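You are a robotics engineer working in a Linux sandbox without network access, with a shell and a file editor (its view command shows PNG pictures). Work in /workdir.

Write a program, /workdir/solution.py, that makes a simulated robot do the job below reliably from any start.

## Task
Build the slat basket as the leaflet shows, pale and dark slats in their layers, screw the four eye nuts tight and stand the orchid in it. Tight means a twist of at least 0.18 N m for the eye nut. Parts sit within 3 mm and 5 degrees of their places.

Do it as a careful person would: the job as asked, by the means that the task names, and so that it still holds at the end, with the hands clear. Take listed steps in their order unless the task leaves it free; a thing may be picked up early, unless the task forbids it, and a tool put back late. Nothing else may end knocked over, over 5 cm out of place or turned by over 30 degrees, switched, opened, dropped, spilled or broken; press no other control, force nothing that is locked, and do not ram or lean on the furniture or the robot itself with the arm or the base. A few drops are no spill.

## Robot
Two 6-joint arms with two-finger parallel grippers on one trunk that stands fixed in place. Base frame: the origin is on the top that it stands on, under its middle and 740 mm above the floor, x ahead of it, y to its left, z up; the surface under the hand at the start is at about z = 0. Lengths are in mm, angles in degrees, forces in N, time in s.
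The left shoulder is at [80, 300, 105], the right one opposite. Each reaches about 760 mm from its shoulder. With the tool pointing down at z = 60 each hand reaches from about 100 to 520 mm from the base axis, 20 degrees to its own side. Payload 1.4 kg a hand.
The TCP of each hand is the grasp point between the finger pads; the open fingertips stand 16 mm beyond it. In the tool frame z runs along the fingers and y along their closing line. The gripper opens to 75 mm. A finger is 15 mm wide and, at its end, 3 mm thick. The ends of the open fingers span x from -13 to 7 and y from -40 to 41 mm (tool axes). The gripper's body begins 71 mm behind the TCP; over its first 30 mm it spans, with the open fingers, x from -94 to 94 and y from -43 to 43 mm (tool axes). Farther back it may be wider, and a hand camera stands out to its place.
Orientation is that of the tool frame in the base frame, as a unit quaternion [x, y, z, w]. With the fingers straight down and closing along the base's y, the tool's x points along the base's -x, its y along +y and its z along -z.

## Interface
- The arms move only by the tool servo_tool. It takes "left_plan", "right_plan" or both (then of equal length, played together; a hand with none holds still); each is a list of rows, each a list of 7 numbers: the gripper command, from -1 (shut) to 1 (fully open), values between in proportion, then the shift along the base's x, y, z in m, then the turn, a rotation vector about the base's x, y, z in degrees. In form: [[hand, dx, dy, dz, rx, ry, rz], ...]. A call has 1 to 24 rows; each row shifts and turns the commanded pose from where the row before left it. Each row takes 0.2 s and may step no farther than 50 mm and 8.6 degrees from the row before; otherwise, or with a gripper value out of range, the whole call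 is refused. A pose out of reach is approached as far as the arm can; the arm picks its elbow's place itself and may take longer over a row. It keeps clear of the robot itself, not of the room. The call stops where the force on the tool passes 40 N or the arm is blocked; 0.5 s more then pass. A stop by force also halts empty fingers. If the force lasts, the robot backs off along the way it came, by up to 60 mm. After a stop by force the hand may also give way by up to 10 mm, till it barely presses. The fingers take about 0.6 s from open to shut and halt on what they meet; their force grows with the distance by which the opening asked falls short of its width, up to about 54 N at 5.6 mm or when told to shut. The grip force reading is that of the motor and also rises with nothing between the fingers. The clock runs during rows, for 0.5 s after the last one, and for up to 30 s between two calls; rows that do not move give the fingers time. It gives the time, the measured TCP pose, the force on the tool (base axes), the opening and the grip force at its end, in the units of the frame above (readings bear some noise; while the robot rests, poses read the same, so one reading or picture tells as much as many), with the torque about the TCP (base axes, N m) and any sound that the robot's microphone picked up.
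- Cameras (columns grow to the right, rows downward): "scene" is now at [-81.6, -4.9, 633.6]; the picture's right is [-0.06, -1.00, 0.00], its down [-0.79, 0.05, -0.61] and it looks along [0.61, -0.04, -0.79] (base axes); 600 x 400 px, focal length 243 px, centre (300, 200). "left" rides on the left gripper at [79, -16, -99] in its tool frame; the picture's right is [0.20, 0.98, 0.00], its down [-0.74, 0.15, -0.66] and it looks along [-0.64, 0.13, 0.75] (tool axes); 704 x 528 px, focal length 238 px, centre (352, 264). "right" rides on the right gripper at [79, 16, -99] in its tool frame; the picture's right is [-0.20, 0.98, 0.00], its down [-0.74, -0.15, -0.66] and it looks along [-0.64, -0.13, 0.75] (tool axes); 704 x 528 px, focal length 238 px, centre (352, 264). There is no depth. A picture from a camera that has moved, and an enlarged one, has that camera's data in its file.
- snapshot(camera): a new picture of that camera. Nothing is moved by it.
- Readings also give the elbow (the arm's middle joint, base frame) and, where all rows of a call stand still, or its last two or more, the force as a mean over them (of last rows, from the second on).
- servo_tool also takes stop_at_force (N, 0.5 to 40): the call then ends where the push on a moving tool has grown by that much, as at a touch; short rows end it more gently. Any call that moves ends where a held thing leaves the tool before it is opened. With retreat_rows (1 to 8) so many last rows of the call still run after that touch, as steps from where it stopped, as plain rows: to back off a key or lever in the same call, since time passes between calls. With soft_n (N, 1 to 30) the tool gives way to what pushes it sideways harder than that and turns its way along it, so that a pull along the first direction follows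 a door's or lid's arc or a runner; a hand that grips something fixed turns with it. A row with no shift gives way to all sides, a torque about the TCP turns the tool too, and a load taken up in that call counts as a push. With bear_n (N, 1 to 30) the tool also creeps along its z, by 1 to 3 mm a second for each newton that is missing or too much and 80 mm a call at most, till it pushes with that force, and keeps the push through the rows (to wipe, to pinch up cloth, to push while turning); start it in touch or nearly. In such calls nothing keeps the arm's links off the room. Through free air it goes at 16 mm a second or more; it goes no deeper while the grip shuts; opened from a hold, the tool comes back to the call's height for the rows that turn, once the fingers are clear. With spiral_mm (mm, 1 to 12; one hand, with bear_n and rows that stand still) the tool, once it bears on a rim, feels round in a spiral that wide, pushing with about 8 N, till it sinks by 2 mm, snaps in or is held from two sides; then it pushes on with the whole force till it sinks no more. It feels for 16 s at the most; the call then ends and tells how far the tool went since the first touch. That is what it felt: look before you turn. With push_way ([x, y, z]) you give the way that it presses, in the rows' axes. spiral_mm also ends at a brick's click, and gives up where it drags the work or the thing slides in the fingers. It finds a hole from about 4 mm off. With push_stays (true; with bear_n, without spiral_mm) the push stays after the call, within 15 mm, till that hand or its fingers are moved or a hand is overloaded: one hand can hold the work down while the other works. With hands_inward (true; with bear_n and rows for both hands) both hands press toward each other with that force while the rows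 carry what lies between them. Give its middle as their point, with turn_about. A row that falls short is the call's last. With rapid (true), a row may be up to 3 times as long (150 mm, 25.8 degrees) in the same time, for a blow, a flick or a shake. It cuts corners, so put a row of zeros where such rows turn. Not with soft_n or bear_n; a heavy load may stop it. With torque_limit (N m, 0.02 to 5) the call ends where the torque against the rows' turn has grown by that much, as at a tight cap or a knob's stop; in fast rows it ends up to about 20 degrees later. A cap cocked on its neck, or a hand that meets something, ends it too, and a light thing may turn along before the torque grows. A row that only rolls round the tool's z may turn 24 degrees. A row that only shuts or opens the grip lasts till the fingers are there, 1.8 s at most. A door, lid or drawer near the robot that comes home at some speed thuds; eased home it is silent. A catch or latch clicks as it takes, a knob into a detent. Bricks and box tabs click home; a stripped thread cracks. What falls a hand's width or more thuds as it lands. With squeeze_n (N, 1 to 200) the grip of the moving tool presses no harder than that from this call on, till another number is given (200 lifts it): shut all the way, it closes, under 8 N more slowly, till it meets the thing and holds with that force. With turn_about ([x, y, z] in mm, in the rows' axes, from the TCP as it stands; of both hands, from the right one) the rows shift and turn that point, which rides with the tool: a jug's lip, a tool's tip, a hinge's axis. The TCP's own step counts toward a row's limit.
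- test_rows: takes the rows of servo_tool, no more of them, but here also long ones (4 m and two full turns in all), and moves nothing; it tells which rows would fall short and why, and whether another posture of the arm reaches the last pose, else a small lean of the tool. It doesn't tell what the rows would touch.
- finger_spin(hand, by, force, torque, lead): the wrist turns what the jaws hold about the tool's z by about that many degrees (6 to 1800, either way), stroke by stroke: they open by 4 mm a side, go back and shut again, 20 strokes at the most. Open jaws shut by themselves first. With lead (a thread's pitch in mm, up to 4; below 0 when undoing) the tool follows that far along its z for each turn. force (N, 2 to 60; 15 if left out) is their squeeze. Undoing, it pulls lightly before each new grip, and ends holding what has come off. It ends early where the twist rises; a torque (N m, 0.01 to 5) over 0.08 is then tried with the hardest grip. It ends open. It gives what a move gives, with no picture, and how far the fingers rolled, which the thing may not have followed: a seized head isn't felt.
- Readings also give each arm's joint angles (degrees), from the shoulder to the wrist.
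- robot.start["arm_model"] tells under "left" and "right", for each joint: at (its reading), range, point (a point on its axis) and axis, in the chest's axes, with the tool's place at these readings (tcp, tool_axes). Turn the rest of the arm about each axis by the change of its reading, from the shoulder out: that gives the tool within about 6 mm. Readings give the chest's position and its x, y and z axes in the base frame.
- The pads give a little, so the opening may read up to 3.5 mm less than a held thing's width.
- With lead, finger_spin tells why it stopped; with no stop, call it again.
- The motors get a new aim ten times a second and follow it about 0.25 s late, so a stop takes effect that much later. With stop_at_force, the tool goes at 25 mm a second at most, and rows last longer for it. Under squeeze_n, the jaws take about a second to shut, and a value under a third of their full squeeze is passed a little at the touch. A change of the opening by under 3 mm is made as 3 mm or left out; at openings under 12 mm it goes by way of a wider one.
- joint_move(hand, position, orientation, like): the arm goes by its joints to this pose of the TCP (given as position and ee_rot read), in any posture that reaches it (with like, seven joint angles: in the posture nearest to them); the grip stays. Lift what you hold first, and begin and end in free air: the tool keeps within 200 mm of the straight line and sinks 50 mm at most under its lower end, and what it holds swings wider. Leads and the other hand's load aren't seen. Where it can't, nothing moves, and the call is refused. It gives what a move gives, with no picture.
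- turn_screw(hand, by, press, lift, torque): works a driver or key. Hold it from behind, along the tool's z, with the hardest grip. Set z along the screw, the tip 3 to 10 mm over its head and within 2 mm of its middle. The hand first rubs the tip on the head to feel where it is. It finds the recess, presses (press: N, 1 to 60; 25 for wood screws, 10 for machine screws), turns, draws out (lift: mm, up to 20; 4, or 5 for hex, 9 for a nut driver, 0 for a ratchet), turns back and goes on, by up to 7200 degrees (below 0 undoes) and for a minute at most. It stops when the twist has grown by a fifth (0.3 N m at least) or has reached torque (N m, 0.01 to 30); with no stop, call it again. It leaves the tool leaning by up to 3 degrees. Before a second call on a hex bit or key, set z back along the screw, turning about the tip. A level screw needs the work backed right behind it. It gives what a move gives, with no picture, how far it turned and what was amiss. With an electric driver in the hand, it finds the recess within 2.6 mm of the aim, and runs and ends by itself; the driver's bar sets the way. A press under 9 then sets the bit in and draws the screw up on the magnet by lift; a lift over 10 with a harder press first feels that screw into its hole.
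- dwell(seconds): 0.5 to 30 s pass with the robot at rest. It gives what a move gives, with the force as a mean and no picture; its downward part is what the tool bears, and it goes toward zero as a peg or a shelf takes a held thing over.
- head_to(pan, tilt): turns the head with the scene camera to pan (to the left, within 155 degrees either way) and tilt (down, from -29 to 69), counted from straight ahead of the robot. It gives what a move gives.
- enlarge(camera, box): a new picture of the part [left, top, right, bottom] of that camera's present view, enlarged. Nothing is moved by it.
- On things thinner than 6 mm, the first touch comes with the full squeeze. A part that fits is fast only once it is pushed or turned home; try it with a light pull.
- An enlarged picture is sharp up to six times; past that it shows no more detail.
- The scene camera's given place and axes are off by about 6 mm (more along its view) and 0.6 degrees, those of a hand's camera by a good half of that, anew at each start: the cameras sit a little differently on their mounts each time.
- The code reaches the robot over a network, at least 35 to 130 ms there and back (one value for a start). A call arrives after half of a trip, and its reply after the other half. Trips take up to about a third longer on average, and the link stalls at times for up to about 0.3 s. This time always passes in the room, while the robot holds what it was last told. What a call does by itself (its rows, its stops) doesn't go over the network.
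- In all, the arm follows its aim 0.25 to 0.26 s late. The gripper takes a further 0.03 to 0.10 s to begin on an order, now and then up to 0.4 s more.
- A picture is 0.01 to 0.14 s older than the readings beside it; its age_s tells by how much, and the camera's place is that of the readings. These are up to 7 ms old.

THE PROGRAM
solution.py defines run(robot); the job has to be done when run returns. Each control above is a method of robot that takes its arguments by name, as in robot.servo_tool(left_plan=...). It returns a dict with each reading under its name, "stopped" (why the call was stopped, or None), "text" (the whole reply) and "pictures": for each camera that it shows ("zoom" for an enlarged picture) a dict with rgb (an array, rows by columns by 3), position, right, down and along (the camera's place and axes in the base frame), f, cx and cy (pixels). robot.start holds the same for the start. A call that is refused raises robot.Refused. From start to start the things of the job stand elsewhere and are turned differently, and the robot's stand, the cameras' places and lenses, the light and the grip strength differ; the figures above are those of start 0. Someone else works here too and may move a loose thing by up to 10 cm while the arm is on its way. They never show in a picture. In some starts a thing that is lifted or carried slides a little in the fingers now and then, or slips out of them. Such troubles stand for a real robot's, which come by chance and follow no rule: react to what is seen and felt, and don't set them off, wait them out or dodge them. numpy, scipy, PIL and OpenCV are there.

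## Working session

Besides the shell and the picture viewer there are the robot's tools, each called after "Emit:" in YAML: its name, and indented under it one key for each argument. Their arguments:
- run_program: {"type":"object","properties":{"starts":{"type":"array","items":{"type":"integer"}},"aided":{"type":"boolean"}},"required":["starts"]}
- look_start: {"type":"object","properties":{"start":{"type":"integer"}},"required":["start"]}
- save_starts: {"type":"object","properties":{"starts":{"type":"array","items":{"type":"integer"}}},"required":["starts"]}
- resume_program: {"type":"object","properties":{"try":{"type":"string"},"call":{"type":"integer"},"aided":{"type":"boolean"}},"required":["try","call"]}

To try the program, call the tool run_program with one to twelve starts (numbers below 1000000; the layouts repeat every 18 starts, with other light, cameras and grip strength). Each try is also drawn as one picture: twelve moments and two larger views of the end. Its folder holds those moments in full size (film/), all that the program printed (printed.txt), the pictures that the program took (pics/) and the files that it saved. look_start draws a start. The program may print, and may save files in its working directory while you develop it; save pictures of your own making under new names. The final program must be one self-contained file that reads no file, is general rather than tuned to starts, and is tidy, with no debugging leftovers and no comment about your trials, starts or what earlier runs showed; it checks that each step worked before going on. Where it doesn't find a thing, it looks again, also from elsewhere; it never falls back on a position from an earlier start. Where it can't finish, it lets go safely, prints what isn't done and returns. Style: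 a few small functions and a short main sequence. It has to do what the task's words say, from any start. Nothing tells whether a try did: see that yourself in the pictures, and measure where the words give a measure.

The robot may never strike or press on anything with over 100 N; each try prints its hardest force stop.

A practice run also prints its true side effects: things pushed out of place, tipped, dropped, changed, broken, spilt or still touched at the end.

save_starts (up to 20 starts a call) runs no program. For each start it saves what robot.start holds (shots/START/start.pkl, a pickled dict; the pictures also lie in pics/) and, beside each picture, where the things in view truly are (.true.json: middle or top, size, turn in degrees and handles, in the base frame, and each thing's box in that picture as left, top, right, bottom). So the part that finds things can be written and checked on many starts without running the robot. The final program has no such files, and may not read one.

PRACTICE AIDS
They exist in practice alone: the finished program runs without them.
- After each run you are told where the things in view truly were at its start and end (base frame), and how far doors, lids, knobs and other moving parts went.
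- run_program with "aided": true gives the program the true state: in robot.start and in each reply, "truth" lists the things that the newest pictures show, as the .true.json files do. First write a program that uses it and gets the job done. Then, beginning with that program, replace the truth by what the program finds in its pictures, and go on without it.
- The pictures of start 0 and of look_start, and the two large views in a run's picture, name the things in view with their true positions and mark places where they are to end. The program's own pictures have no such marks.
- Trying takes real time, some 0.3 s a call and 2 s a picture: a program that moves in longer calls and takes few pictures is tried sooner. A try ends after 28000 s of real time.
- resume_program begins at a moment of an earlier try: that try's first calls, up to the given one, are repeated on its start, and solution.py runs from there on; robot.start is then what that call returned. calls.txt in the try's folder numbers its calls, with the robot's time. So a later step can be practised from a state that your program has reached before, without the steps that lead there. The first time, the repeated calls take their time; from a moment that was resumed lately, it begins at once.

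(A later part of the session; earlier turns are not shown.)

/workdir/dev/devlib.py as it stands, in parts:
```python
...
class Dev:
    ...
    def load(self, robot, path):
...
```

```bash
cd /workdir/dev; cat src/85_orchid.py; cat src/40_arm.py
```

```text
# ---------------------------------------------------------------- the orchid

def drawn_back(T):
    """Where the open hand is clear of the leaves, for a tool pose on the pot."""
    return shift(z=10) @ T @ shift(z=-75)


def set_orchid_down(arm, place, seat):
    T = place @ inv(seat)
    arm.arrive(shift(z=6) @ T, 0.8, [seat[:3, 3]], 5)
    arm.straight(shift(z=-1) @ T, 1.5)
    say(" orchid", (inv(place) @ arm.where() @ seat)[:3, 3], arm.value("contact_force"))  #DBG
    let_go(arm, OPEN, drawn_back(T))


def stand_orchid(site):
    """Stand it in the middle of the basket, if it can be done with the leaves across the floor's slats."""
    spots = [Spot(ORCHID, site.jig @ level(0, 0, FLOOR_TOP, yaw * DEG), rise=145, slant=0, cost=7 * (yaw != 90))
             for yaw in (90, 60, 120, 30, 150, 0)]
    move = fetch(site, ORCHID, spots)
    carry(site, move)
    arm, seat, place = move.arm, move.arm.held[1], inv(site.jig) @ move.target.pose @ move.give.turn
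    T = sight_basket(site, arm) @ place @ inv(seat)
    arm.arrive(shift(z=115) @ T, 2.0, tries=2)
    arm.straight(shift(z=25) @ T, 6.0, stop_at_force=20)
    sighted = sight_basket(site, arm) @ place
    sighted = shift(*DEV.wrong) @ sighted @ level(0, 0, 0, DEV.askew * DEG)  #DBG
    set_orchid_down(arm, sighted, seat)
    leaves_shown = ORCHID.by_leaves(arm.look(), sighted)[1]
    say(" stands", leaves_shown)  #DBG
    if leaves_shown < 0.25:
        raise Mishap("the orchid does not stand in the basket")
    site.built.append((ORCHID, place))


def look_into_basket(site, arm, place):
    """A view of the basket from as steeply above the pot as the hand's camera gets."""
    rim = apply(site.jig @ place, circle(POT_RIM + 10, POT_HEIGHT, 8))

    def steepness(q):
        lens = arm.lens(arm.fk(q), OPEN)
        return lens.shows(lens.spots(rim)).all() * unit(lens.pose[:3, 3] - rim.mean(0))[2]

    travel(site, arm, max(vantages(site, arm), key=steepness))
    return arm.look(apply(site.jig, JIG_HULL))


def sight_orchid(site, view, place):
    """How the orchid stands in the basket, taking that end of its fan for the front which is nearer to the place's."""
    jig = Fit(view, slide(view, site.jig, site.jig_edges, 24), site.jig_edges, spread(10, 1.5), (12, 8, 5, 3, 2))
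    guesses = [jig.pose @ shift(*aside) @ place for aside in np.r_[np.zeros((1, 3)), circle(5, 0, 6)]]
    pot = best_fit(view, guesses, pot_rim_edges, spread([6, 6, 0.05], 0.05), (6, 4, 3, 2))
    if jig.share < 0.3 or pot.share < 0.35:
        raise Mishap("the orchid's pot does not show in the basket")
    stands = inv(jig.pose) @ ORCHID.by_leaves(view, pot.pose)[0]
    say(" head", jig.share, pot.share, stands[:3, 3] - place[:3, 3], heading(stands) / DEG)  #DBG
    return min(stands, stands @ level(0, 0, 0, np.pi), key=lambda T: turned(T, place))


def move_within_basket(site, stands, place):
    """The best grip for shifting the orchid, with the hand's ways in and out."""
    empty = copy.copy(site)
    empty.built = site.built[:-1]
    spots = [Spot(ORCHID, site.jig @ T, rise=80) for T in (stands, place)]
    move = min((Move(empty, site.builder, grip, *spots) for grip in GRIPS[ORCHID]), key=lambda move: move.cost)
    if move.cost == np.inf:
        raise Mishap("the orchid cannot be gripped in the basket")
    return move


def shift_orchid(site, stands, place):
    """Take the standing orchid once more, and move it by just as much as it is off its place."""
    move = site.move = move_within_basket(site, stands, place)
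    arm, tool = move.arm, move.take.turn @ move.grip.tool
    travel(site, arm, arm.ik(drawn_back(move.take.end)))
    basket = sight_basket(site, arm)
    T = basket @ stands @ tool
    arm.arrive(drawn_back(T), 1.5, tries=3)
    off = arm.settle(T, 4.0)
    say(" again", off, move.cost, heading(move.grip.tool) / DEG % 360 - 180, np.arccos(-T[2, 2]) / DEG)  #DBG
    if np.linalg.norm(off) > 4 or abs(arm.set_jaws(0.0) - move.grip.width) > 2.2:
        raise Mishap("the orchid could not be gripped in the basket")
    set_orchid_down(arm, basket @ place, seat_in_hand(tool, T, off))


def centre_orchid(site):
    """The held pot's distance is hard to judge, so see from above where it has come to stand."""
    arm, place = site.builder, site.built[-1][1]
    park(site, site.other(arm))
    for within, degrees in ((1.8, 3), (2.0, 3), (2.3, 5), (2.6, 5)):
        stands = sight_orchid(site, look_into_basket(site, arm, place), place)
        if apart(stands, place) < within and turned(stands, place) < degrees * DEG:
            return
        shift_orchid(site, stands, place)
    raise Mishap("the orchid does not come to the basket's middle")


# ---------------------------------------------------------------- an arm

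APEX = np.array([6.0, 1.5, TIP])  # the fingertip's corner that the hand's camera sees foremost
JOINTS, STAND, CAMERA = slice(0, 18), slice(18, 24), slice(24, 30)
USUAL_ERRORS = np.r_[np.zeros(6), 0, 0.08, 0.08, 0.55, 1.5, 0, 0, 0, 0, 0.15, 0, 0, np.zeros(12)]
ERROR_RANGES = np.r_[0.7, 1.2, 1.2, 4, 3, 4,  # the joints' offsets
                     0.01, 0.06, 0.1, 0.3, 0.6, 0.01,  # their sag for each N m
                     0.01, 0.1, 0.01, 0.2, 0.1, 0.05,  # their play toward the load
                     20, 6, 4, DEG, DEG, 1e-4,  # the foot's shift and lean
                     2.5, 2.5, 5, 0.35 * DEG, 0.35 * DEG, 0.35 * DEG]  # the camera's place on the hand
JOINT_PLAY = np.array([0.15, 0.06, 0.06, 0.08, 0.1, 0.1]) * DEG
RUN_UP = np.array([1.2, 0, 0, 0, 1.5, 1.5]) * DEG
BLOCKED = 8.0  # a greater lag than this is not friction's
PARKED = np.array([0, -15, 94, 81, 90, 0]) * DEG


class Arm:
    """One arm. Its motors' readings are off by errors that are learnt from pictures.

    Methods take and give true poses. As the motors read poses, sent is their command, and aim is where
    it is expected to take them against friction."""

    def __init__(self, robot, hand):
        self.robot, self.hand, self.reply = robot, hand, robot.start
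        self.picture = robot.start["pictures"][hand]
        self.tint, self.mount = table_hue(self.picture["rgb"]), inv(self.read()) @ given_pose(self.picture)
        self.expected, self.certainty = USUAL_ERRORS.copy(), np.diag(ERROR_RANGES ** -2.0)
        self.aim = self.sent = self.read()
        self.opening, self.mask_margin, self.parked = OPEN, 7.0, PARKED
        self.held, self.held_width = None, 0.0  # the kind of the thing in the hand with its pose there, and its width
        self.set_errors(USUAL_ERRORS)

    def set_errors(self, errors):
        self.errors, self.foot = errors, FOOT[self.hand] + errors[STAND][:3]
        self.stand = shift(*FOOT[self.hand]) @ nudge(errors[STAND]) @ shift(*-FOOT[self.hand])
        self.camera = self.mount @ nudge(errors[CAMERA])

    def value(self, name):
        return np.array(self.reply[f"{self.hand}_{name}"], float)

    def read(self):
        return pose(Rot.from_quat(self.value("ee_rot")).as_matrix(), self.value("position"))

    def error_terms(self, q):
        load = weight_torques(self.hand, q + DEG * self.errors[:6])
        return DEG * np.c_[np.eye(6), np.diag(load), np.diag(np.tanh(load / 0.05))]

    def true_joints(self, q):
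        return q + self.error_terms(q) @ self.errors[JOINTS]

    def motor_joints(self, true):
        q = true - DEG * self.errors[:6]
        for _ in range(2):
            q = q + true - self.true_joints(q)
        return q

    def chain(self, q):
        places, axes, T = chain(self.hand, q)
        return apply(self.stand, places), axes @ self.stand[:3, :3].T, self.stand @ T

    def fk(self, q):
        return self.stand @ fk(self.hand, q)

    def ik(self, T):
        return ik(self.hand, inv(self.stand) @ T)

    def joints(self):
        return self.true_joints(ik(self.hand, self.read()))

    def where(self):
        return self.fk(self.joints())

    def leeway(self, q):
        return min(leeway(q), leeway(q - DEG * self.errors[:6]))

    def own_gap(self, q):
        return own_gap(self.hand, q - DEG * self.errors[:6]) if q[2] > 110 * DEG else np.inf

    def lens(self, T, opening):
        """What the hand's camera would see from this tool pose."""
        lens = Lens(self.picture, T @ self.camera)
        for hull in hand_hulls(opening):
            lens.hide(apply(T, hull))
        return lens

    def zoom_box(self, T, points, margin):
        """The part of the picture that holds these points, with a margin in pixels."""
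        h, w = self.picture["rgb"].shape[:2]
        uv = Lens(self.picture, T @ self.camera).spots(points).clip(0, [w, h])
        low, high = uv.min(0) - margin, uv.max(0) + margin
        size = np.array([4, 3]) * int(np.clip(max((high - low) / [4, 3]), w / 24 + 1, w / 4))
        corner = np.clip((low + high - size) / 2, 0, [w, h] - size).astype(int)
        return [*corner.tolist(), *(corner + size).tolist()]

    def shoot(self, box=None):
        if box is None:
            return self.robot.snapshot(camera=self.hand)["pictures"][self.hand]
        return self.robot.enlarge(camera=self.hand, box=box)["pictures"]["zoom"]

    def look(self, points=None, margin=12):
        """A view from the hand's camera, enlarged to these points if any are given, with the hand left out."""
        T = self.where()
        view = View(self.shoot(None if points is None else self.zoom_box(T, points, margin)),
                    T @ self.camera, self.tint)
        for hull in hand_hulls(self.value("width")):
            view.hide(apply(T, hull), self.mask_margin)
        DEV.view(self, view)  #DBG
        return view

    def rows_to(self, T):
        """The rows that take the aim to a pose, as few as may be."""
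        start, grip = self.aim, float(np.clip(2 * self.opening / OPEN - 1, -1, 1))
        count = int(max(apart(start, T) / 48, turned(start, T) / (8.4 * DEG))) + 1
        for goal in (between(start, T, (k + 1) / count) for k in range(count)):
            step = np.round(goal[:3, 3] - self.aim[:3, 3], 1)
            turn = np.round(Rot.from_matrix(goal[:3, :3] @ self.aim[:3, :3].T).as_rotvec(degrees=True), 2)
            self.aim, self.sent = (pose(Rot.from_rotvec(turn * DEG).as_matrix() @ X[:3, :3], X[:3, 3] + step)
                                   for X in (self.aim, self.sent))
            yield [grip, *(step / 1000).tolist(), *turn.tolist()]

    def within_limits(self, q):
        """The aim for these motor angles, held back where its command would pass a joint's limit."""
        ahead = ik(self.hand, self.sent) - ik(self.hand, self.aim)
        return fk(self.hand, np.clip(q + ahead, LOW + 0.7 * DEG, HIGH - 0.7 * DEG) - ahead)

    def play(self, joints, **options):
        """Send the motors through these joint angles, a row each. Gives the reason of a stop, if any."""
        rows = (row for q in joints for row in self.rows_to(self.within_limits(q)))
        while some := list(itertools.islice(rows, 24)):
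            self.reply = self.robot.servo_tool(**{self.hand + "_plan": some}, **options)
            if self.reply["stopped"] or "out of reach" in self.reply["text"]:
                self.aim = self.sent = self.read()
                say("stop", self.hand, self.reply["stopped"] or [l for l in self.reply["text"].split("\n") if "out of reach" in l])  #DBG
                return self.reply["stopped"] or "its way is out of reach"
            if "leant" in self.reply["text"]: say("LEANT", [l for l in self.reply["text"].split("\n") if "leant" in l])  #DBG
        return None

    def make_up(self, share):
        """From now on send the motors farther by this share of what they lag behind."""
        if apart(self.sent, self.read()) > 16:
            raise Mishap(f"the {self.hand} arm is held up")
        self.aim = between(self.aim, self.read(), share)

    def start_afresh(self):
        """In free air: stop making up for any lag, and notice where the robot has cut the command short."""
        if apart(self.sent, self.read()) > 10 or turned(self.sent, self.read()) > 3 * DEG:
            say("RESYNC", apart(self.sent, self.read()), turned(self.sent, self.read()) / DEG)  #DBG
            self.sent = self.read()
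        self.aim = self.sent

    def paced(self, waypoints, steps):
        """Motor joint angles along true waypoints, the tool going so many mm a row (and turning to match)."""
        joints = np.array([ik(self.hand, self.aim)] + [self.motor_joints(q) for q in waypoints])
        poses = [fk(self.hand, q) for q in joints]
        rows = [max(apart(A, B), 300 * turned(A, B), 150 * np.abs(a - b).max()) / step + 1e-6
                for A, B, a, b, step in zip(poses, poses[1:], joints, joints[1:], np.resize(steps, len(waypoints)))]
        clock = np.r_[0, np.cumsum(rows)]
        ticks = np.linspace(0, clock[-1], int(clock[-1]) + 2)[1:]
        return list(np.array([np.interp(ticks, clock, column) for column in joints.T]).T)

    def follow(self, waypoints, steps, **options):
        joints = self.paced(waypoints, steps)
        stop = self.play(joints + joints[-1:], **options)
        if stop:
            raise Mishap(f"the {self.hand} arm was stopped: {stop}")
        if self.has_lost_load():
            raise Mishap(f"the {self.held[0].name} slipped out of the hand")

    def has_lost_load(self):
        return self.held and self.value("width") < min(self.held_width - 3, 0.6 * self.held_width)

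    def line_to(self, T):
        start = self.fk(self.true_joints(ik(self.hand, self.aim)))
        return [self.ik(between(start, T, share)) for share in np.linspace(0, 1, 9)[1:]]

    def straight(self, T, step=10.0, **options):
        self.follow(self.line_to(T), step, **options)

    def set_jaws(self, opening, rows=3):
        self.opening = opening
        self.play([ik(self.hand, self.aim)] * rows)
        return float(self.value("width"))

    def settle(self, T, step):
        """Go straight to T, and send the motors farther where friction leaves the tool behind. Gives the miss."""
        self.straight(T, step)
        for _ in range(2):
            say("  settle", self.where()[:3, 3] - T[:3, 3], self.value("contact_force"))  #DBG
            if 1.8 < apart(self.where(), T) < BLOCKED:
                self.make_up(0.8)
                self.straight(T, 2.0)
        return self.where()[:3, 3] - T[:3, 3]

    def arrive(self, T, within, marks=((0, 0, 0),), tries=4):
        """Come down to T with each joint turning the same way every time, and make up for what friction holds back,
        till these points of the tool's frame stand over their places."""
        for _ in range(tries):
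            self.follow([self.ik(shift(z=10) @ T) + RUN_UP, self.ik(shift(z=3) @ T), self.ik(T)], [8, 4, 2])
            off = np.linalg.norm((apply(self.where(), marks) - apply(T, marks)) * [1, 1, 0.35], axis=1).max()
            say("  arrive", off, (apply(self.where(), marks) - apply(T, marks)).ravel())  #DBG
            self.make_up(np.clip(off / 3, 0.4, 0.9))
            if off < within:
                break


# ---------------------------------------------------------------- calibration

def twists_of(places, axes, B):
    """The motions, in the frame B, of a unit turn about each of these axes, as columns."""
    places, axes = apply(inv(B), places), axes @ B[:3, :3]
    return np.c_[np.cross(places, axes), axes].T


def motions_of(T, B):
    """The motions, in the frame B, of unit shifts along and turns about the axes of T, as columns."""
    turns = twists_of(np.tile(T[:3, 3], (3, 1)), T[:3, :3].T, B)
    return np.c_[np.r_[turns[3:], np.zeros((3, 3))], turns]


def pose_doubt(arm, q, B):
    """The covariance, in the frame B, that the joints' play gives to what the hand's camera sees."""
    J = twists_of(*arm.chain(q)[:2], B) * JOINT_PLAY
    return J @ J.T + np.linalg.inv(spread(0.25, 0.04))


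class Calibration:
    """Finds the arms' errors and the jig's pose that agree best with all sightings of the jig."""

    def __init__(self, arms):
        self.arms, self.sights, self.jig = arms, [], None

    def add(self, arm, fit, rounds=2):
        if self.jig is None:
            self.jig = level(*fit.pose[:2, 3], 0, heading(fit.pose))
        doubt = np.linalg.inv(fit.gained + spread(30, 10)) + pose_doubt(arm, arm.joints(), fit.pose)
        self.sights.append((arm, ik(arm.hand, arm.read()), fit.seen, np.linalg.inv(doubt)))
        for _ in range(rounds):
            self.improve()

    def residual(self, arm, q, seen):
        """How far the jig should lie from where it was seen, and how that changes with the arm's errors."""
        places, axes, T = arm.chain(arm.true_joints(q))
        camera = T @ arm.camera
        J = np.c_[twists_of(places, axes, self.jig) @ arm.error_terms(q),
                  motions_of(shift(*arm.foot), self.jig), motions_of(camera, self.jig)]
        return twist(inv(camera @ seen) @ self.jig), -J

    def improve(self):
        own = {arm: slice(3 + 30 * k, 33 + 30 * k) for k, arm in enumerate(self.arms)}
        H, g = 1e-9 * np.eye(63), np.zeros(63)
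        for arm in self.arms:
            H[own[arm], own[arm]], g[own[arm]] = arm.certainty, arm.certainty @ (arm.expected - arm.errors)
        for arm, q, seen, weight in self.sights:
            J = np.c_[np.eye(6)[:, [0, 1, 5]], np.zeros((6, 60))]
            miss, J[:, own[arm]] = self.residual(arm, q, seen)
            weight = weight / np.sqrt(1 + miss @ weight @ miss / 30)
            H, g = H + J.T @ weight @ J, g - J.T @ weight @ miss
        step = np.linalg.solve(H, g)
        self.jig = self.jig @ level(step[0], step[1], 0, step[2])
        for arm in self.arms:
            arm.set_errors(arm.errors + step[own[arm]])


def fingertips(arm):
    return np.concatenate(both_fingers(APEX[None], arm.value("width")))


def apex_pixel(bright, expected, way):
    """The foremost point of the dark finger that points this way near the expected pixel."""
    uv = np.dstack(np.meshgrid(np.arange(bright.shape[1]), np.arange(bright.shape[0])))
    near, ahead = np.linalg.norm(uv - expected, axis=-1) < 0.13 * bright.shape[1], (uv - expected) @ way
    finger, behind = np.percentile(bright[near & (ahead < 0)], 4), np.median(bright[near])
    _, labels, stats, _ = cv2.connectedComponentsWithStats(np.uint8(near & (bright < 0.6 * finger + 0.4 * behind)))
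    dark = labels == 1 + stats[1:, cv2.CC_STAT_AREA].argmax()
    tip = uv[dark & (ahead > ahead[dark].max() - 2.5)].mean(0)
    return tip + way * (ahead[dark].max() - (tip - expected) @ way + 0.5)


def learn_fingertips(arm, pictures):
    """Correct the camera's place on the hand by the fingertips, the one thing that is dark in all these pictures."""
    bright = cv2.GaussianBlur(np.sort([p["rgb"].max(-1) for p in pictures], axis=0)[-2].astype(np.float32), (0, 0), 1)
    tips = fingertips(arm)

    def spots(error, points=tips):
        return Lens(pictures[0], arm.mount @ nudge(error)).spots(points)

    error = arm.errors[CAMERA]
    ways = unit(spots(error) - spots(error, tips * [0, 1.1, 0]))
    found = np.array([apex_pixel(bright, spot, way) for spot, way in zip(spots(error), ways)])
    DEV.tips(arm, bright, found)  #DBG
    J = np.array([(spots(error + 1e-4 * e) - spots(error)).ravel() / 1e-4 for e in np.eye(6)]).T
    miss, noise = (found - spots(error)).ravel() + J @ error, 0.6 * pictures[0]["f"] / 800
    weight = np.linalg.inv(noise ** 2 * np.eye(4) + 0.3 ** 2 * J[:, :3] @ J[:, :3].T)
    certainty = arm.certainty[CAMERA, CAMERA] + J.T @ weight @ J
    estimate = np.linalg.solve(certainty, J.T @ weight @ miss)
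    if (miss - J @ estimate) @ weight @ miss < 40:
        arm.expected[CAMERA], arm.certainty[CAMERA, CAMERA], arm.mask_margin = estimate, certainty, 1.5
    say("tips", arm.hand, error[:3], estimate[:3], (miss - J @ estimate) @ weight @ miss)  #DBG
```

```bash
cd /workdir/dev; cat src/50_site.py; cat src/60_survey.py
```

```text
# ---------------------------------------------------------------- the bench and what is on it

CELL, MAP_CORNER, MAP_SIZE = 4.0, np.array([-160.0, -1000.0]), (270, 500)
MAP = np.dstack([*np.meshgrid(*(c + CELL * np.arange(n) for c, n in zip(MAP_CORNER, MAP_SIZE)), indexing="ij"),
                 np.zeros(MAP_SIZE)])
WALL_WAYS = circle(1, 0, 120)[np.r_[-37:-22, -7:8], :2]  # the walls stand behind the bench and to its right
LEAFLET_LEAN, GUARD = 0.4, 35.0  # the robot keeps its arms this much farther apart than they are wide
TRUNK = [(shift(z=30), np.array([0, 0, 30.0]), 55.0),
         (pose(ry(-13.8 * DEG), (-65, 0, 335)), np.array([0, 0, 273.0]), 55.0)]


def solid(T, box, radius=0.0):
    """An obstacle: a box in the frame T, with its corners rounded."""
    return T @ shift(*box[:3]), np.maximum(np.array(box[3:6]) - radius, 0), radius


def distances(solids, spheres):
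    """The distance from each of the solids to the nearest of these balls."""
    frames, halves, radii = (np.array(column) for column in zip(*solids))
    out = np.abs((spheres[:, :3] - frames[:, None, :3, 3]) @ frames[:, :3, :3]) - halves[:, None]
    return (np.linalg.norm(np.maximum(out, 0), axis=-1) + np.minimum(out.max(-1), 0) - spheres[:, 3]).min(1) - radii


def wide_parts(mask, width):
    """The mask without what is narrower than so many cells."""
    disc = cv2.getStructuringElement(cv2.MORPH_ELLIPSE, (width, width))
    return cv2.morphologyEx(mask.astype(np.uint8), cv2.MORPH_OPEN, disc)


def large_parts(mask, least, width):
    """Those of the wide parts that cover more than this area (mm^2)."""
    _, labels, stats, _ = cv2.connectedComponentsWithStats(wide_parts(mask, width))
    return (labels > 0) & (stats[labels, cv2.CC_STAT_AREA] * CELL ** 2 > least)


def signed_distance(mask):
    outside, inside = (cv2.distanceTransform(m.astype(np.uint8), cv2.DIST_L2, 5) for m in (~mask, mask))
    return CELL * (np.minimum(outside, 250) - inside - 0.5)


class Site:
    """The arms, the jig with what is built in it, the loose things and the fixed obstacles."""

    def __init__(self, robot):
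        self.robot, self.arms = robot, [Arm(robot, hand) for hand in SIDE]
        self.calibration = Calibration(self.arms)
        self.things, self.built, self.move = [], [], None
        self.shunned = []  # the arms and postures with which the present step has gone wrong
        self.seen, self.bare = np.zeros((2, *MAP_SIZE))
        self.bench, self.room = np.zeros(MAP_SIZE, bool), np.full((2, *MAP_SIZE), 999.0, np.float32)
        self.feet = np.any([(np.abs(MAP - foot)[..., :2] < [85, 130]).all(-1) for foot in FOOT.values()], 0)
        self.walls = np.full(len(WALL_WAYS), 9999.0)
        self.dice = np.random.default_rng(0)

    @property
    def jig(self):
        return self.calibration.jig

    @property
    def builder(self):
        """The arm that is nearer to the jig."""
        return min(self.arms, key=lambda arm: np.linalg.norm(arm.foot - self.jig[:3, 3]))

    def other(self, arm):
        return self.arms[arm is self.arms[0]]

    def shun(self, arm, *ways):
        self.shunned += [(arm, arm.ik(way.end)) for way in ways]

    def unused(self, name):
        return STOCK[name] - sum(kind.name == name for kind, _ in self.built)

    def is_sought(self, kind):
        stands = any(thing.kind is ORCHID and thing.score >= WELL_SEEN for thing in self.things)
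        return self.unused(kind.name) and not (kind is FALLEN_ORCHID and stands)

    def sightings(self, view, kinds, centre, radius):
        """The loose things in a view. The jig's wood is hidden only after the nuts, which show well against it."""
        found = []
        for metal, solids in ((True, self.jig_metal()), (False, self.jig_solids())):
            for T, half, rounding in solids:
                view.hide(apply(T, corners(np.r_[0, 0, 0, half + rounding])), 2)
            for kind in kinds:
                if (kind.tone == GREY) == metal and self.is_sought(kind):
                    found += sightings(view, kind, centre, radius)
        return [thing for thing in found if np.abs(inv(self.jig) @ thing.pose)[:2, 3].max() > JIG_BOXES[0, 3] - 5]

    def list_things(self, found):
        """Keep of each sort as many as there should be, the best seen."""
        found = merged([t for t in found if (self.walls - WALL_WAYS @ t.pose[:2, 3]).min() > 0])
        self.things = [t for name in STOCK for t in [t for t in found if t.kind.name == name][:self.unused(name)]]

    def jig_boxes(self):
        """The jig, the basket's base and the slats laid so far, in the jig's frame."""
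        laid = [np.r_[T[:3, 3], np.abs(T[:3, :3]) @ SLAT[3:], kind.tone]
                for kind, T in self.built if kind.tone in SLATS]
        return np.vstack([JIG_BOXES, *laid])

    def jig_edges(self, view, X):
        return outline(view, X, self.jig_boxes(), THREADS)

    def basket_edges(self, view, X):
        return outline(view, X, self.jig_boxes(), THREADS, first=BASE_BOXES_FROM)

    def jig_metal(self):
        rods = [solid(self.jig, [x, y, z / 2, 3, 3, z / 2], 3) for x, y, z in RODS]
        nuts = [solid(self.jig @ T, box, 3) for kind, T in self.built if kind is UPRIGHT_NUT for box in NUT_PARTS]
        return rods + nuts

    def jig_solids(self):
        orchid = [solid(self.jig @ T, kind.box) for kind, T in self.built if kind is ORCHID]
        return [solid(self.jig, box) for box in self.jig_boxes()] + self.jig_metal() + orchid

    def arm_balls(self, arm, q=None):
        places, _, T = arm.chain(arm.joints() if q is None else q)
        hand = balls(apply(T, [[-35, 0, -90], [-20, 0, -25], [60, 0, -100], [-44, 0, -150]]), 68)
        return np.r_[link_balls(places), hand, balls([arm.foot - [0, 0, 55]], 75)]

    def obstacles(self, arm, but=None, parked=False):
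        """All that an arm has to keep clear of, with the other arm as it stands or as it will be parked."""
        other, out = self.other(arm), [*TRUNK, solid(shift(*arm.foot), [-20, 0, -95, 0, 0, 0], 55)]
        others_balls = self.arm_balls(other, other.parked if parked else None)
        out += [(shift(*ball[:3]), np.zeros(3), ball[3] + GUARD) for ball in others_balls]
        out += [solid(t.pose, t.kind.box, 30 * (t.kind.name == ORCHID.name)) for t in self.things if t is not but]
        return out + (self.jig_solids() if self.jig is not None else [])

    def on_bench(self, P):
        return pixels(np.uint8(self.bench), (P[:, :2] - MAP_CORNER)[None, :, ::-1] / CELL).all()

    def room_at(self, P):
        """The distance from points to the walls, the leaflet, which leans back, and plants, which spread upward."""
        leaflet, plants = (pixels(room, (P[:, :2] - P[:, 2:] * [lean, 0] - MAP_CORNER)[None, :, ::-1] / CELL)[0]
                           for room, lean in zip(self.room, (LEAFLET_LEAN, 0)))
        leaves = np.interp(P[:, 2], (70, 200, 330, 430), (0, 100, 100, 0))
        return np.min([(self.walls - P[:, :2] @ WALL_WAYS.T).min(1), leaflet, plants - leaves], 0)

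    def gaps(self, arm, q, opening, solids, load=None):
        """How far the arm at q, with a load (kind, pose in hand), is from the room, from itself and from each solid."""
        places, _, T = arm.chain(q)
        hand, links = hand_balls(arm.hand, opening), link_balls(places)[3:]
        own = np.r_[np.c_[apply(T, hand[:, :3]), hand[:, 3]], links]
        over_table = 3 + 4 * (own[:, 2] - own[:, 3]).min()
        if load:
            own = np.r_[own, balls(apply(T @ load[1], load[0].skin), 0)]
        middle, to_solids = apply(T, [-20, 0, -50]), distances(solids, links)
        near = [k for k, (frame, half, radius) in enumerate(solids)
                if np.linalg.norm(frame[:3, 3] - middle) < 190 + np.linalg.norm(half) + radius]
        if near:
            to_solids[near] = distances([solids[k] for k in near], own)
        return np.r_[over_table, (self.room_at(own[:, :3]) - own[:, 3]).min(), arm.own_gap(q), to_solids]

    def clearance(self, arm, q, opening, solids):
        return self.gaps(arm, q, opening, solids).min()

    def hide_robot(self, view, arm):
        for ball in self.arm_balls(self.other(arm)):
            if apply(inv(view.pose), ball[:3])[2] > 70:
                view.hide(corners(np.r_[ball[:3], np.full(3, 0.8 * ball[3])]))
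        for each in self.arms:
            view.hide(corners(np.r_[each.foot[:2], 0, 55, 118, 4]))

    def chart(self, lens, bare):
        """Note where a picture shows the bench bare, and with that how far off the walls are at the least."""
        uv = lens.spots(MAP)
        shown = lens.shows(uv) & (np.linalg.norm(MAP - lens.pose[:3, 3], axis=-1) < 2.8 * lens.pose[2, 3])
        self.seen += shown
        self.bare += shown & (pixels(bare, uv) > 0)
        self.bench = large_parts(self.bare > 0.3 * self.seen, 9000, 5)
        self.walls = (MAP[self.bench | self.feet][:, :2] @ WALL_WAYS.T).max(0)

    def chart_tall_things(self):
        """What hides the bench from nearly all sides is tall.

        The largest such patch is the leaflet's, but for slim wedges at its ends that only lie behind it."""
        hull = cv2.convexHull(np.argwhere(self.bench)[:, ::-1].astype(np.int32))
        self.bench = (cv2.fillConvexPoly(np.zeros(MAP_SIZE, np.uint8), hull, 1) > 0) & ~self.feet
        tall = large_parts(self.bench & (MAP[..., 0] > 150) & (self.bare < 0.3 * self.seen), 900, 7)
        shadow = large_parts(tall, 30000, 1)
        depths = shadow.sum(0)
        deep = depths > 0.85 * np.median(np.append(depths[depths > 0], 0))
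        leaflet = shadow & deep | large_parts(shadow & ~deep, 900, 11)
        self.room = np.array([signed_distance(leaflet), signed_distance(tall & ~shadow)])


# ---------------------------------------------------------------- getting about

def posture(arm, azimuth, lift, tilt):
    """Joint angles that hold the hand as high as it goes with this lean of the upper arm and tilt of the tool."""
    wrist = min(81, 85 + arm.errors[3])
    return DEG * np.array([-SIDE[arm.hand] * azimuth, lift, 180 - lift - wrist - tilt, wrist, 90, 0])


def azimuth_of(arm, point):
    return np.arctan2(*(point - arm.foot)[1::-1]) / DEG


def check_route(site, arm, stations, solids, ends):
    """Close waypoints along the stations and their clearances, or None where the way gets too tight."""
    legs = [np.linspace(a, b, int(np.abs((b - a) * [450, 450, 450, 280, 220, 130]).max() / 14) + 2)[1:]
            for a, b in zip(stations, stations[1:])]
    waypoints = np.concatenate(legs)
    least = np.zeros(len(waypoints))
    for k in site.dice.permutation(len(waypoints)):
        gaps, T = site.gaps(arm, waypoints[k], arm.value("width"), solids, arm.held), arm.fk(waypoints[k])
        needed = np.min([granted - 1.5 + 0.12 * apart(T, end) for granted, end in ends], 0)
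        if (gaps < np.minimum(needed, 22)).any():
            return None
        least[k] = gaps.min()
    return waypoints, least


def detours(site, arm, start, goal):
    """Lists of stations from start to goal, roughly the shortest first."""
    def raised(q, share, tilt=22):
        return q + share * np.r_[0, (posture(arm, 0, -10, tilt) - q)[1:4], 0, 0]

    yield [start, goal]
    for a, b in sorted(grid(*2 * [(0, 0.15, 0.3, 0.6, 1)]).tolist(), key=sum)[1:]:
        yield [start, raised(start, a), raised(goal, b), goal]
    for tilt in np.linspace(22, 50, 150):
        a, b = (raised(q, site.dice.uniform(0, 0.4)) + site.dice.normal(0, 7 * DEG, 6) for q in (start, goal))
        if min(arm.leeway(a), arm.leeway(b)) > 1:
            yield [start, a, raised(a, 0.8, tilt), raised(b, 0.8, tilt), b, goal]


def route_steps(clearances):
    """The pace along a route: the slower the nearer things are, and easing off at the end, lest the arm swing."""
    gaps, count = np.pad(clearances, 3, "edge"), len(clearances)
    return np.clip([min(0.6 * gaps[k:k + 7].min(), 8 * (count - k)) for k in range(count)], 6, 36)


def travel(site, arm, goal):
    """Take the arm to these joint angles, clear of everything.

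    Near the way's ends it may be as close to things as it is there."""
    arm.start_afresh()
    start, solids, ends = arm.joints(), site.obstacles(arm), []
    for q in (start, goal):
        gaps = site.gaps(arm, q, arm.value("width"), solids, arm.held)
        ends.append((np.minimum(gaps, max(gaps.min(), 5)), arm.fk(q)))
    for stations in detours(site, arm, start, goal):
        route = check_route(site, arm, stations, solids, ends)
        if route:
            return arm.follow(route[0], route_steps(route[1]))
    raise Mishap(f"no clear way was found for the {arm.hand} arm")


def park(site, arm):
    if np.abs(arm.joints() - arm.parked).max() > 4 * DEG:
        travel(site, arm, arm.parked)


def choose_parking(site, arm):
    """Park the arm as far outward as there is room."""
    for azimuth in range(10, 51, 10):
        q = posture(arm, SIDE[arm.hand] * azimuth, -15, 20)
        if site.clearance(arm, q, OPEN, TRUNK) < 40:
            break
        arm.parked = q


# ---------------------------------------------------------------- looking round

JIG_HULL = np.r_[corners(JIG_BOXES[0]), RODS]


def raise_hands(site):
    """Leave the start pose upward and back, before anything is known of the bench."""
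    for arm in site.arms:
        azimuth = azimuth_of(arm, arm.chain(arm.joints())[0][4])
        arm.straight(shift(z=20) @ arm.where())
        for goal in (posture(arm, azimuth, 10, 22), posture(arm, azimuth, -15, 20), PARKED):
            arm.follow(np.linspace(arm.joints(), goal, 8)[1:], 25)


def board_guesses(view):
    """Poses of the jig from the large wooden patches of a view, allowing for a camera that is some degrees off."""
    uv = view.spots(MAP)
    shown = view.shows(uv) & (np.linalg.norm(MAP - view.pose[:3, 3], axis=-1) < 2.8 * view.pose[2, 3])
    wood = cv2.blur((shown * (view.tone(PALE, uv) + view.tone(DARK, uv))).astype(np.float32), (5, 5)) > 0.6
    for contour in cv2.findContours(wide_parts(wood, 19), cv2.RETR_EXTERNAL, cv2.CHAIN_APPROX_SIMPLE)[0]:
        middle, size, angle = cv2.minAreaRect(MAP[contour[:, 0, 1], contour[:, 0, 0], :2].astype(np.float32))
        if 140 < min(size) and max(size) < 360:
            for quarter, turn, far in grid((0, 90), (-6, 0, 6), (0.9, 1, 1.1)):
                X = inv(view.pose) @ level(*middle, 0, ((angle + quarter + 90) % 180 - 90 + turn) * DEG)
                yield view.pose @ pose(X[:3, :3], far * X[:3, 3])


def find_jig(site, arm):
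    """Look round till the jig shows, and take the arm's first bearing from it."""
    for azimuth, lift, tilt in ((25, -5, 22), (50, 5, 26), (5, -5, 22), (35, 12, 32), (65, 5, 26), (25, -15, 14)):
        travel(site, arm, posture(arm, -SIDE[arm.hand] * azimuth, lift, tilt))
        view = arm.look()
        site.hide_robot(view, arm)
        guesses = [slide(view, guess, site.jig_edges, 14) for guess in board_guesses(view)]
        if not guesses:
            continue
        fit = best_fit(view, guesses, site.jig_edges, spread(20, 6), (8, 8, 5, 4, 2))
        say("find_jig", arm.hand, azimuth, fit.share, fit.count, fit.pose[:3, 3])  #DBG
        if fit.share > 0.5:
            if site.jig is not None and np.cos(heading(fit.pose) - heading(site.jig)) < 0:
                fit.pose = fit.pose @ level(0, 0, 0, np.pi)
            view = arm.look(apply(fit.pose, JIG_HULL))
            fit = Fit(view, fit.pose, site.jig_edges, spread(10, 4), (6, 4, 3, 2))
            if fit.share > 0.55:
                return site.calibration.add(arm, fit, rounds=5)
    raise Mishap(f"the {arm.hand} hand's camera did not find the jig")


def vantages(site, arm):
    """Some postures that stay near the shoulder and well above the bench, and show the jig."""
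    solids, options = site.obstacles(arm), []
    marks = apply(site.jig, grid(*2 * [(-100, -50, 0, 50, 100)], [10]))
    for _ in range(1500):
        swing, r, z, yaw, tilt, lean = site.dice.uniform([-8, 200, 190, -80, 5, -25], [75, 370, 300, 80, 45, 25])
        T = level(*arm.foot[:2], 0, -SIDE[arm.hand] * swing * DEG) @ pose(pointing(yaw, tilt, lean), (r, 0, z))
        q = arm.ik(T)
        if len(options) < 90 and arm.leeway(q) > 3 and q[1] > -18 * DEG:
            lens = arm.lens(T, OPEN)
            if lens.shows(lens.spots(marks), 25).mean() > 0.7 and site.clearance(arm, q, OPEN, solids) > 45:
                options.append(q)
    return options


def calibration_postures(site, arm, count):
    """Vantages that differ widely."""
    options, chosen = vantages(site, arm), [arm.joints()]
    for _ in range(count if options else 0):
        chosen.append(max(options, key=lambda q: min(np.linalg.norm((q - c) * [2.5, 2, 2, 2, 1.5, 1]) for c in chosen)))
    return chosen[1:]


def calibrate(site, arm):
    """Learn the arm's errors from views of the jig, and its camera's place from the fingertips."""
    box, tip_pictures, good = arm.zoom_box(pose(), fingertips(arm), 36), [], 0
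    for q in calibration_postures(site, arm, 11):
        travel(site, arm, q)
        tip_pictures.append(arm.shoot(box))
        view = arm.look(apply(site.jig, JIG_HULL), 35 if good < 5 else 12)
        guess = slide(view, site.jig, site.jig_edges, 40 if good < 5 else 16)
        fit = Fit(view, guess, site.jig_edges, spread(10, 4), (12, 10, 8, 5, 3, 2))
        say("  cal", arm.hand, round(fit.share, 2), fit.count, twist(inv(site.jig) @ fit.pose) / [1, 1, 1, DEG, DEG, DEG])  #DBG
        if fit.share > 0.55:
            site.calibration.add(arm, fit, rounds=3)
            good += 1
    if good < 4:
        raise Mishap(f"the {arm.hand} hand's camera saw too little of the jig")
    learn_fingertips(arm, tip_pictures)
    for _ in range(3):
        site.calibration.improve()


def sweep(site, arm, stagger):
    """Views of the bench from near and from high postures, swinging only as far as it is known to be clear."""
    h, w = arm.picture["rgb"].shape[:2]
    far_part = np.array([[0.24 * w, 0.06 * h], [0.76 * w, 0.58 * h]])
    outward = SIDE[arm.hand] * np.array([0, 25, 50, 75, 100, -25, -50, -72]) + stagger
    park(site, site.other(arm))
    for k, azimuth in enumerate(outward):
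        for lift, tilt, part in ((-15, 13, None), (8, 30, far_part))[k % 2 * (k < 5):]:
            q = posture(arm, azimuth, lift, tilt)
            if k == 0 or site.clearance(arm, q, OPEN, site.obstacles(arm)) > 20:
                travel(site, arm, q)
                view = arm.look(None if part is None else arm.lens(arm.where(), OPEN).ground(part, 0), 0)
                site.hide_robot(view, arm)
                yield view


def take_stock(site, views):
    """List the loose things that these views show, and chart the bench."""
    found, charts, kinds = [], [], KINDS if site.things else AS_SUPPLIED
    for view in views:
        found += site.sightings(view, kinds, view.pose[:2, 3], 700)
        site.things = [thing for thing in site.things if not thing.is_gone(view)]
        charts.append((view.lens(), np.uint8(cv2.blur(view.like[..., TABLE], (4, 4)) > 0.8)))
        site.chart(*charts[-1])
        DEV.keep("survey", [view])  #DBG
    site.list_things(found + site.things)
    site.seen[:] = site.bare[:] = 0
    for lens, bare in charts:
        for thing in site.things:
            lens.hide(apply(thing.pose, corners(thing.kind.box)), 8)
        site.chart(lens, bare)
    site.chart_tall_things()


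def survey(site, stagger=0):
    """Look over the whole bench with both hands."""
    take_stock(site, (view for arm in site.arms for view in sweep(site, arm, stagger)))
    for arm in site.arms:
        choose_parking(site, arm)
```

```bash
cd /workdir/runs; ls -d 047*; tail -30 047_start2046/printed.txt | cut -c1-250; tail -14 047_start2046/calls.txt | cut -c1-300
```

```text
047_start2034
047_start2036
047_start2037
047_start2038
047_start2039
047_start2041
047_start2046
047_start2047
047_start2048
047_start2049
047_start2050
047_start2051
The arms are not parked, as the right arm was stopped: its way is out of reach
1164 2460.8 s servo_tool
1165 2462.1 s servo_tool
1166 2463.4 s servo_tool
1167 2465.5 s servo_tool
1168 2467.3 s servo_tool
1169 2469.1 s servo_tool
1170 2470.9 s servo_tool
1171 2472.3 s servo_tool
1172 2475.7 s servo_tool
1173 2481.7 s servo_tool
1174 2482.5 s servo_tool
1175 2482.6 s enlarge
1176 2484.3 s servo_tool
1177 2485.1 s servo_tool
```

```bash
cd /workdir/runs/047_start2046; ls | head -50; ls | wc -l; cat /workdir/dev/devlib.py 2>/dev/null | head -80; ls /workdir/dev
```

```text
calls.txt
film
film.png
log.pkl
pics
printed.txt
say.txt
solution.py
state_-1_8.pkl
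state_0_139.pkl
state_10_384.pkl
state_11_408.pkl
state_12_448.pkl
state_13_469.pkl
state_14_489.pkl
state_15_627.pkl
state_16_774.pkl
state_17_939.pkl
state_18_1113.pkl
state_19_1157.pkl
state_1_160.pkl
state_20_1175.pkl
state_2_183.pkl
state_3_204.pkl
state_4_227.pkl
state_5_250.pkl
state_6_270.pkl
state_7_294.pkl
state_8_319.pkl
state_9_361.pkl
tips_left.jpg
tips_right.jpg
32


import pickle, time as _time, os, traceback
np.set_printoptions(precision=2, suppress=True, linewidth=200)
class Dev:
    """development recorder"""
    wrong = (0, 0, 0); askew = 0; n = 0; pics = 0; t = 0.0; f = None
    def wrap(self, robot):
        self._r = robot; self.start = robot.start; self.Refused = robot.Refused
        self.f = open('log.pkl', 'wb'); self.put('start', {}, robot.start); self.out = open('say.txt', 'w'); self.t0 = _time.time()
        return self
    def put(self, name, kw, r):
        d = {k: v for k, v in r.items() if k != 'pictures'}
        d['pictures'] = {c: {k: v for k, v in p.items() if k != 'rgb'} for c, p in r.get('pictures', {}).items()}
        self.t = r.get('time', self.t)
        if self.f: pickle.dump((self.n, name, kw, d), self.f); self.f.flush()
    def view(self, arm, view):
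        view.n = self.n
        self.put('note:view', dict(hand=arm.hand, pose=view.pose, tool=arm.where(), tint=arm.tint, width=float(arm.value('width')), margin=arm.mask_margin), {})
    def name(self, k): return {UPRIGHT_NUT: 'upright', EDGEWISE_NUT: 'edgewise', FALLEN_ORCHID: 'fallen'}.get(k, k.name)
    def note(self, name, **kw): self.put('note:' + name, kw, {})
    def tips(self, arm, bright, found):
        im = np.repeat(np.clip(bright, 0, 255)[..., None], 3, 2).astype(np.uint8)
        for p in found: cv2.circle(im, tuple(np.round(p).astype(int).tolist()), 2, (0, 0, 255), -1)
        cv2.imwrite(f'tips_{arm.hand}.jpg', im)
    def keep(self, name, views): self.note(name, ns=[v.n for v in views], hidden=[np.packbits(v.hidden) for v in views])
    def save(self, site, tag):
        nm = self.name
        def thing(t): return (nm(t.kind), t.pose, t.score, t.failures)
        d = {k: v for k, v in site.__dict__.items() if k not in ('arms', 'calibration', 'things', 'built', 'dice', 'move', 'robot', 'shunned')}
        d['things'] = [thing(t) for t in site.things]; d['built'] = [(nm(k), T) for k, T in site.built]
        d['arms'] = [{k: (v if k != 'held' or v is None else (nm(v[0]), v[1])) for k, v in a.__dict__.items() if k != 'robot'} for a in site.arms]
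        for a in d['arms']: a['reply'] = {k: v for k, v in a['reply'].items() if k != 'pictures'}; a['picture'] = dict(a['picture'], rgb=a['picture']['rgb'].shape)
        d['jig'] = site.jig; d['sights'] = [(a.hand, *r) for a, *r in site.calibration.sights]
        import gzip; pickle.dump(d, gzip.open(f'state_{tag}_{self.n}.pkl', 'wb', 1)); say('saved', tag, self.n)
    def load(self, robot, path):
        import gzip; d = pickle.load(gzip.open(path, 'rb')); kinds = {self.name(k): k for k in KINDS}
        site = Site.__new__(Site); site.arms = []; site.robot = robot; site.move = None; site.shunned = []
        for a in d.pop('arms'):
            arm = Arm.__new__(Arm); arm.__dict__.update(dict(sent=a['aim'], parked=PARKED, held_width=0.0), **a); arm.robot = robot; arm.picture['rgb'] = np.zeros(arm.picture['rgb'], np.uint8); site.arms.append(arm)
            if arm.held: arm.held = (kinds[arm.held[0]], arm.held[1])
        by = {a.hand: a for a in site.arms}
        site.calibration = Calibration(site.arms); site.calibration.jig = d.pop('jig'); site.calibration.sights = [(by[h], *r) for h, *r in d.pop('sights')]
        site.things = []
        for k, T, s, f in d.pop('things'): site.things.append(Thing(kinds[k], T, s)); site.things[-1].failures = f
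        site.built = [(kinds[k], T) for k, T in d.pop('built')]; site.dice = np.random.default_rng(1); site.__dict__.update(d)
        return site
    def __getattr__(self, name):
        if name.startswith('_') or name == 'out': raise AttributeError(name)
        fn = getattr(self._r, name)
        def call(**kw):
            self.n += 1
            r = fn(**kw); self.put(name, kw, r); return r
        return call
DEV = Dev()
def say(*a):
    s = ' '.join(str(round(float(x), 2)) if isinstance(x, (float, np.floating)) else str(x) for x in a)
    if hasattr(DEV, 'out'): print(f'[{DEV.n} {DEV.t:.0f}s {_time.time() - DEV.t0:.0f}r]', s, file=DEV.out, flush=True)
    else: print(s)
armfit.py
ba.py
base.py
data.py
devlib.py
e.py
e1.py
e2.py
e3.py
e4.py
ed.py
ends.py
ends2.py
final_040.py
fits.pkl
fits2.pkl
go.py
gt.py
gt2.py
inject.py
jig.py
kin.py
m1.py
maps.py
mk.py
mont.py
nutlib.txt
off.py
p.npy
rec.py
s.sh
slats.pkl
src
src_032
src_036
src_037
src_038
src_039
src_040
src_043
src_045
st
t.py
t.sh
t2.py
truejig.py
vis.py
```

```bash
cd /workdir/runs/047_start2046; tail -8 say.txt | cut -c1-250; python3 - <<'E'
import pickle
f=open('log.pkl','rb'); L=[]
while True:
    try: L.append(pickle.load(f))
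    except EOFError: break
for n,name,kw,d in L:
    if n>=1172 and name=='servo_tool':
        k=[x for x in kw if x.endswith('_plan')][0]
        print(n,len(kw[k]), d['right_joint angles'], d['right_position'], d['stopped'])
        if n>=1176: print(kw[k][:3]); print([l for l in d['text'].split('\n') if 'row' in l or 'reach' in l])
E
```

```text
[1167 2466s 2370r]   arrive 3.67 [-2.61 -2.29 -3.42]
[1168 2467s 2371r]   arrive 1.63 [-1.16 -0.51 -2.96]
[1169 2469s 2372r]   arrive 0.19 [0.15 0.06 0.31]
[1170 2471s 2372r]  orchid [ 0.02 -0.16 -0.36] [ 1.1  0.5 -1. ]
[1175 2482s 2378r]  head 0.43 0.53 [-0.94  1.55  0.  ] 88.0
[1175 2482s 2378r] DONE centre the orchid
[1175 2482s 2378r] saved 20 1175
[1177 2485s 2378r] stop right ['right hand out of reach, approached as far as the arm can: row 1 (row 1: joint 4 at its end (1 is at the shoulder); short by 21.0 mm and 6.0 degrees)']
1172 14 [16.7, 2.9, 0.0, 91.3, 65.7, 60.3, -46.7] [364.4, -152.1, 179.8] None
1173 24 [40.5, 1.9, 0.0, 66.9, 86.2, 91.9, -52.7] [323.9, -128.1, 285.1] None
1174 1 [40.5, 1.9, 0.0, 66.8, 86.3, 91.9, -52.7] [323.5, -128.2, 285.6] None
1176 3 [39.7, 2.7, 0.0, 64.0, 87.8, 90.5, -52.7] [324.0, -128.0, 293.2] None
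[[1.0, 0.0002, -0.0002, 0.0034, 0.59, 0.09, -0.17], [1.0, 0.0003, -0.0002, 0.0033, 0.59, 0.08, -0.17], [1.0, 0.0002, -0.0002, 0.0034, 0.59, 0.09, -0.16]]
[]
1177 24 [39.7, 2.7, 0.0, 64.0, 87.8, 90.6, -52.7] [324.0, -128.1, 293.1] None
[[1.0, 0.0081, -0.0182, 0.0054, 2.28, 0.87, -6.03], [1.0, 0.0047, -0.0221, -0.0034, 0.66, 1.12, -6.49], [1.0, 0.0033, -0.0217, -0.0032, 0.77, 0.97, -6.51]]
['right hand out of reach, approached as far as the arm can: row 1 (row 1: joint 4 at its end (1 is at the shoulder); short by 21.0 mm and 6.0 degrees)']
```

```bash
cd /workdir/dev; grep -n "LOW\|HIGH" src/*.py | head; sed -n '/^def chain/,/^def own_gap/p' src/10_geometry.py; cat off.py | head -30
```

```text
src/10_geometry.py:113:LOW = np.array([-148.0, -88.0, 2.0, -88.0, 2.0, -118.0]) * DEG
src/10_geometry.py:114:HIGH = np.array([173.0, 118.0, 175.0, 88.0, 178.0, 118.0]) * DEG
src/10_geometry.py:155:    return min((q - LOW).min(), (HIGH - q).min(), q[2] - FORE_BEND - 0.25) / DEG
src/40_arm.py:126:        return fk(self.hand, np.clip(q + ahead, LOW + 0.7 * DEG, HIGH - 0.7 * DEG) - ahead)
def chain(hand, q):
    """The places and axes of the six joints, and the tool's pose, at the joint angles q."""
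    s, R = SIDE[hand], rz(-SIDE[hand] * q[0])
    shoulder = FOOT[hand] + 20.0 * R[:, 0]
    elbow = shoulder + UPPER * (R @ ry(q[1]))[:, 2]
    wrist = elbow + FORE * (R @ ry(q[1] + q[2] - FORE_BEND))[:, 2]
    W = R @ ry(q[1] + q[2] + q[3])
    H = W @ rx(-s * (q[4] - np.pi / 2)) @ rz(-s * q[5])
    knuckle = wrist + WRIST * W[:, 2]
    places = np.array([FOOT[hand], shoulder, elbow, wrist, knuckle, knuckle])
    axes = np.array([-s * AXES[2], R[:, 1], R[:, 1], R[:, 1], -s * W[:, 0], -s * H[:, 2]])
    return places, axes, pose(H, knuckle + H @ [CRANK, 0, HAND])


def fk(hand, q):
    return chain(hand, q)[2]


def ik(hand, T):
    """The joint angles for a tool pose; beyond the links' length the elbow comes out straight."""
    s = SIDE[hand]
    knuckle = T[:3, 3] - T[:3, :3] @ [CRANK, 0, HAND] - FOOT[hand]
    azimuth = np.arctan2(knuckle[1], knuckle[0])
    R = rz(-azimuth) @ T[:3, :3]
    pitch = np.arctan2(R[0, 2], R[2, 2]) % (2 * np.pi)
    r, z = np.hypot(*knuckle[:2]) - 20.0 - WRIST * np.sin(pitch), knuckle[2] - WRIST * np.cos(pitch)
    bend = np.arccos(np.clip((r * r + z * z - UPPER ** 2 - FORE ** 2) / (2 * UPPER * FORE), -1, 1))
    lift = np.arctan2(r, z) - np.arctan2(FORE * np.sin(bend), UPPER + FORE * np.cos(bend))
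    return np.array([-s * azimuth, lift, bend + FORE_BEND, pitch - lift - bend - FORE_BEND,
                     np.pi / 2 + s * np.arcsin(np.clip(R[1, 2], -1, 1)), -s * np.arctan2(R[1, 0], R[1, 1])])


def leeway(q):
    """Degrees left to the nearest joint limit or to a nearly straight elbow."""
    return min((q - LOW).min(), (HIGH - q).min(), q[2] - FORE_BEND - 0.25) / DEG


def own_gap(hand, q):
"""offline helpers"""
import sys; sys.path.insert(0,'/workdir/dev')
import mk, glob, json, time
from PIL import Image
exec(mk.lib())
from data import log, pics
from mont import mont
def R(run): return run if '_' in str(run) else os.path.basename(glob.glob(f'/workdir/runs/{int(run):03d}_*')[0])
def state(run,tag):
    fs=sorted(glob.glob(f'/workdir/runs/{run}/state_{tag}_*.pkl'),key=lambda f:int(f.split('_')[-1][:-4]))
    return DEV.load(None,fs[-1])
def each_view(run,ns=None):
    L=log(run);notes={n:kw for n,name,kw,r in L if name=='note:view'}
    for n,c,z,p,r in pics(run):
        if n in notes and (ns is None or n in ns):
            k=notes[n];p['rgb']=np.array(Image.open(p['file']).convert('RGB'));v=View(p,k['pose'],k['tint']);v.n=n;v.tool=k['tool'];v.hand=k['hand'];v.width=k['width']
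            for hull in hand_hulls(k['width']): v.hide(apply(k['tool'],hull),k['margin'])
            yield v
def views(run,ns=None): return {v.n:v for v in each_view(run,ns)}
def survey_views(run):
    K=[kw for n,name,kw,r in log(run) if name in ('note:views','note:survey')];H={n:h for k in K for n,h in zip(k['ns'],k['hidden'])}
    for v in each_view(run,H):
        v.hidden=np.unpackbits(H[v.n]).reshape(v.hidden.shape);yield v
def truth(i):
    T={}
    for f in glob.glob(f'/workdir/shots/{i%18}/pics/*.true.json'):
        for t in json.load(open(f))['things']: T[(t['name'],tuple(t['centre']))]=t
    return list(T.values())
def overlay(v,items=(),s=1,gamma=.75,hid=True):
    im=cv2.resize((255*(v.rgb/255)**gamma).astype(np.uint8),None,fx=s,fy=s,interpolation=cv2.INTER_CUBIC)
```

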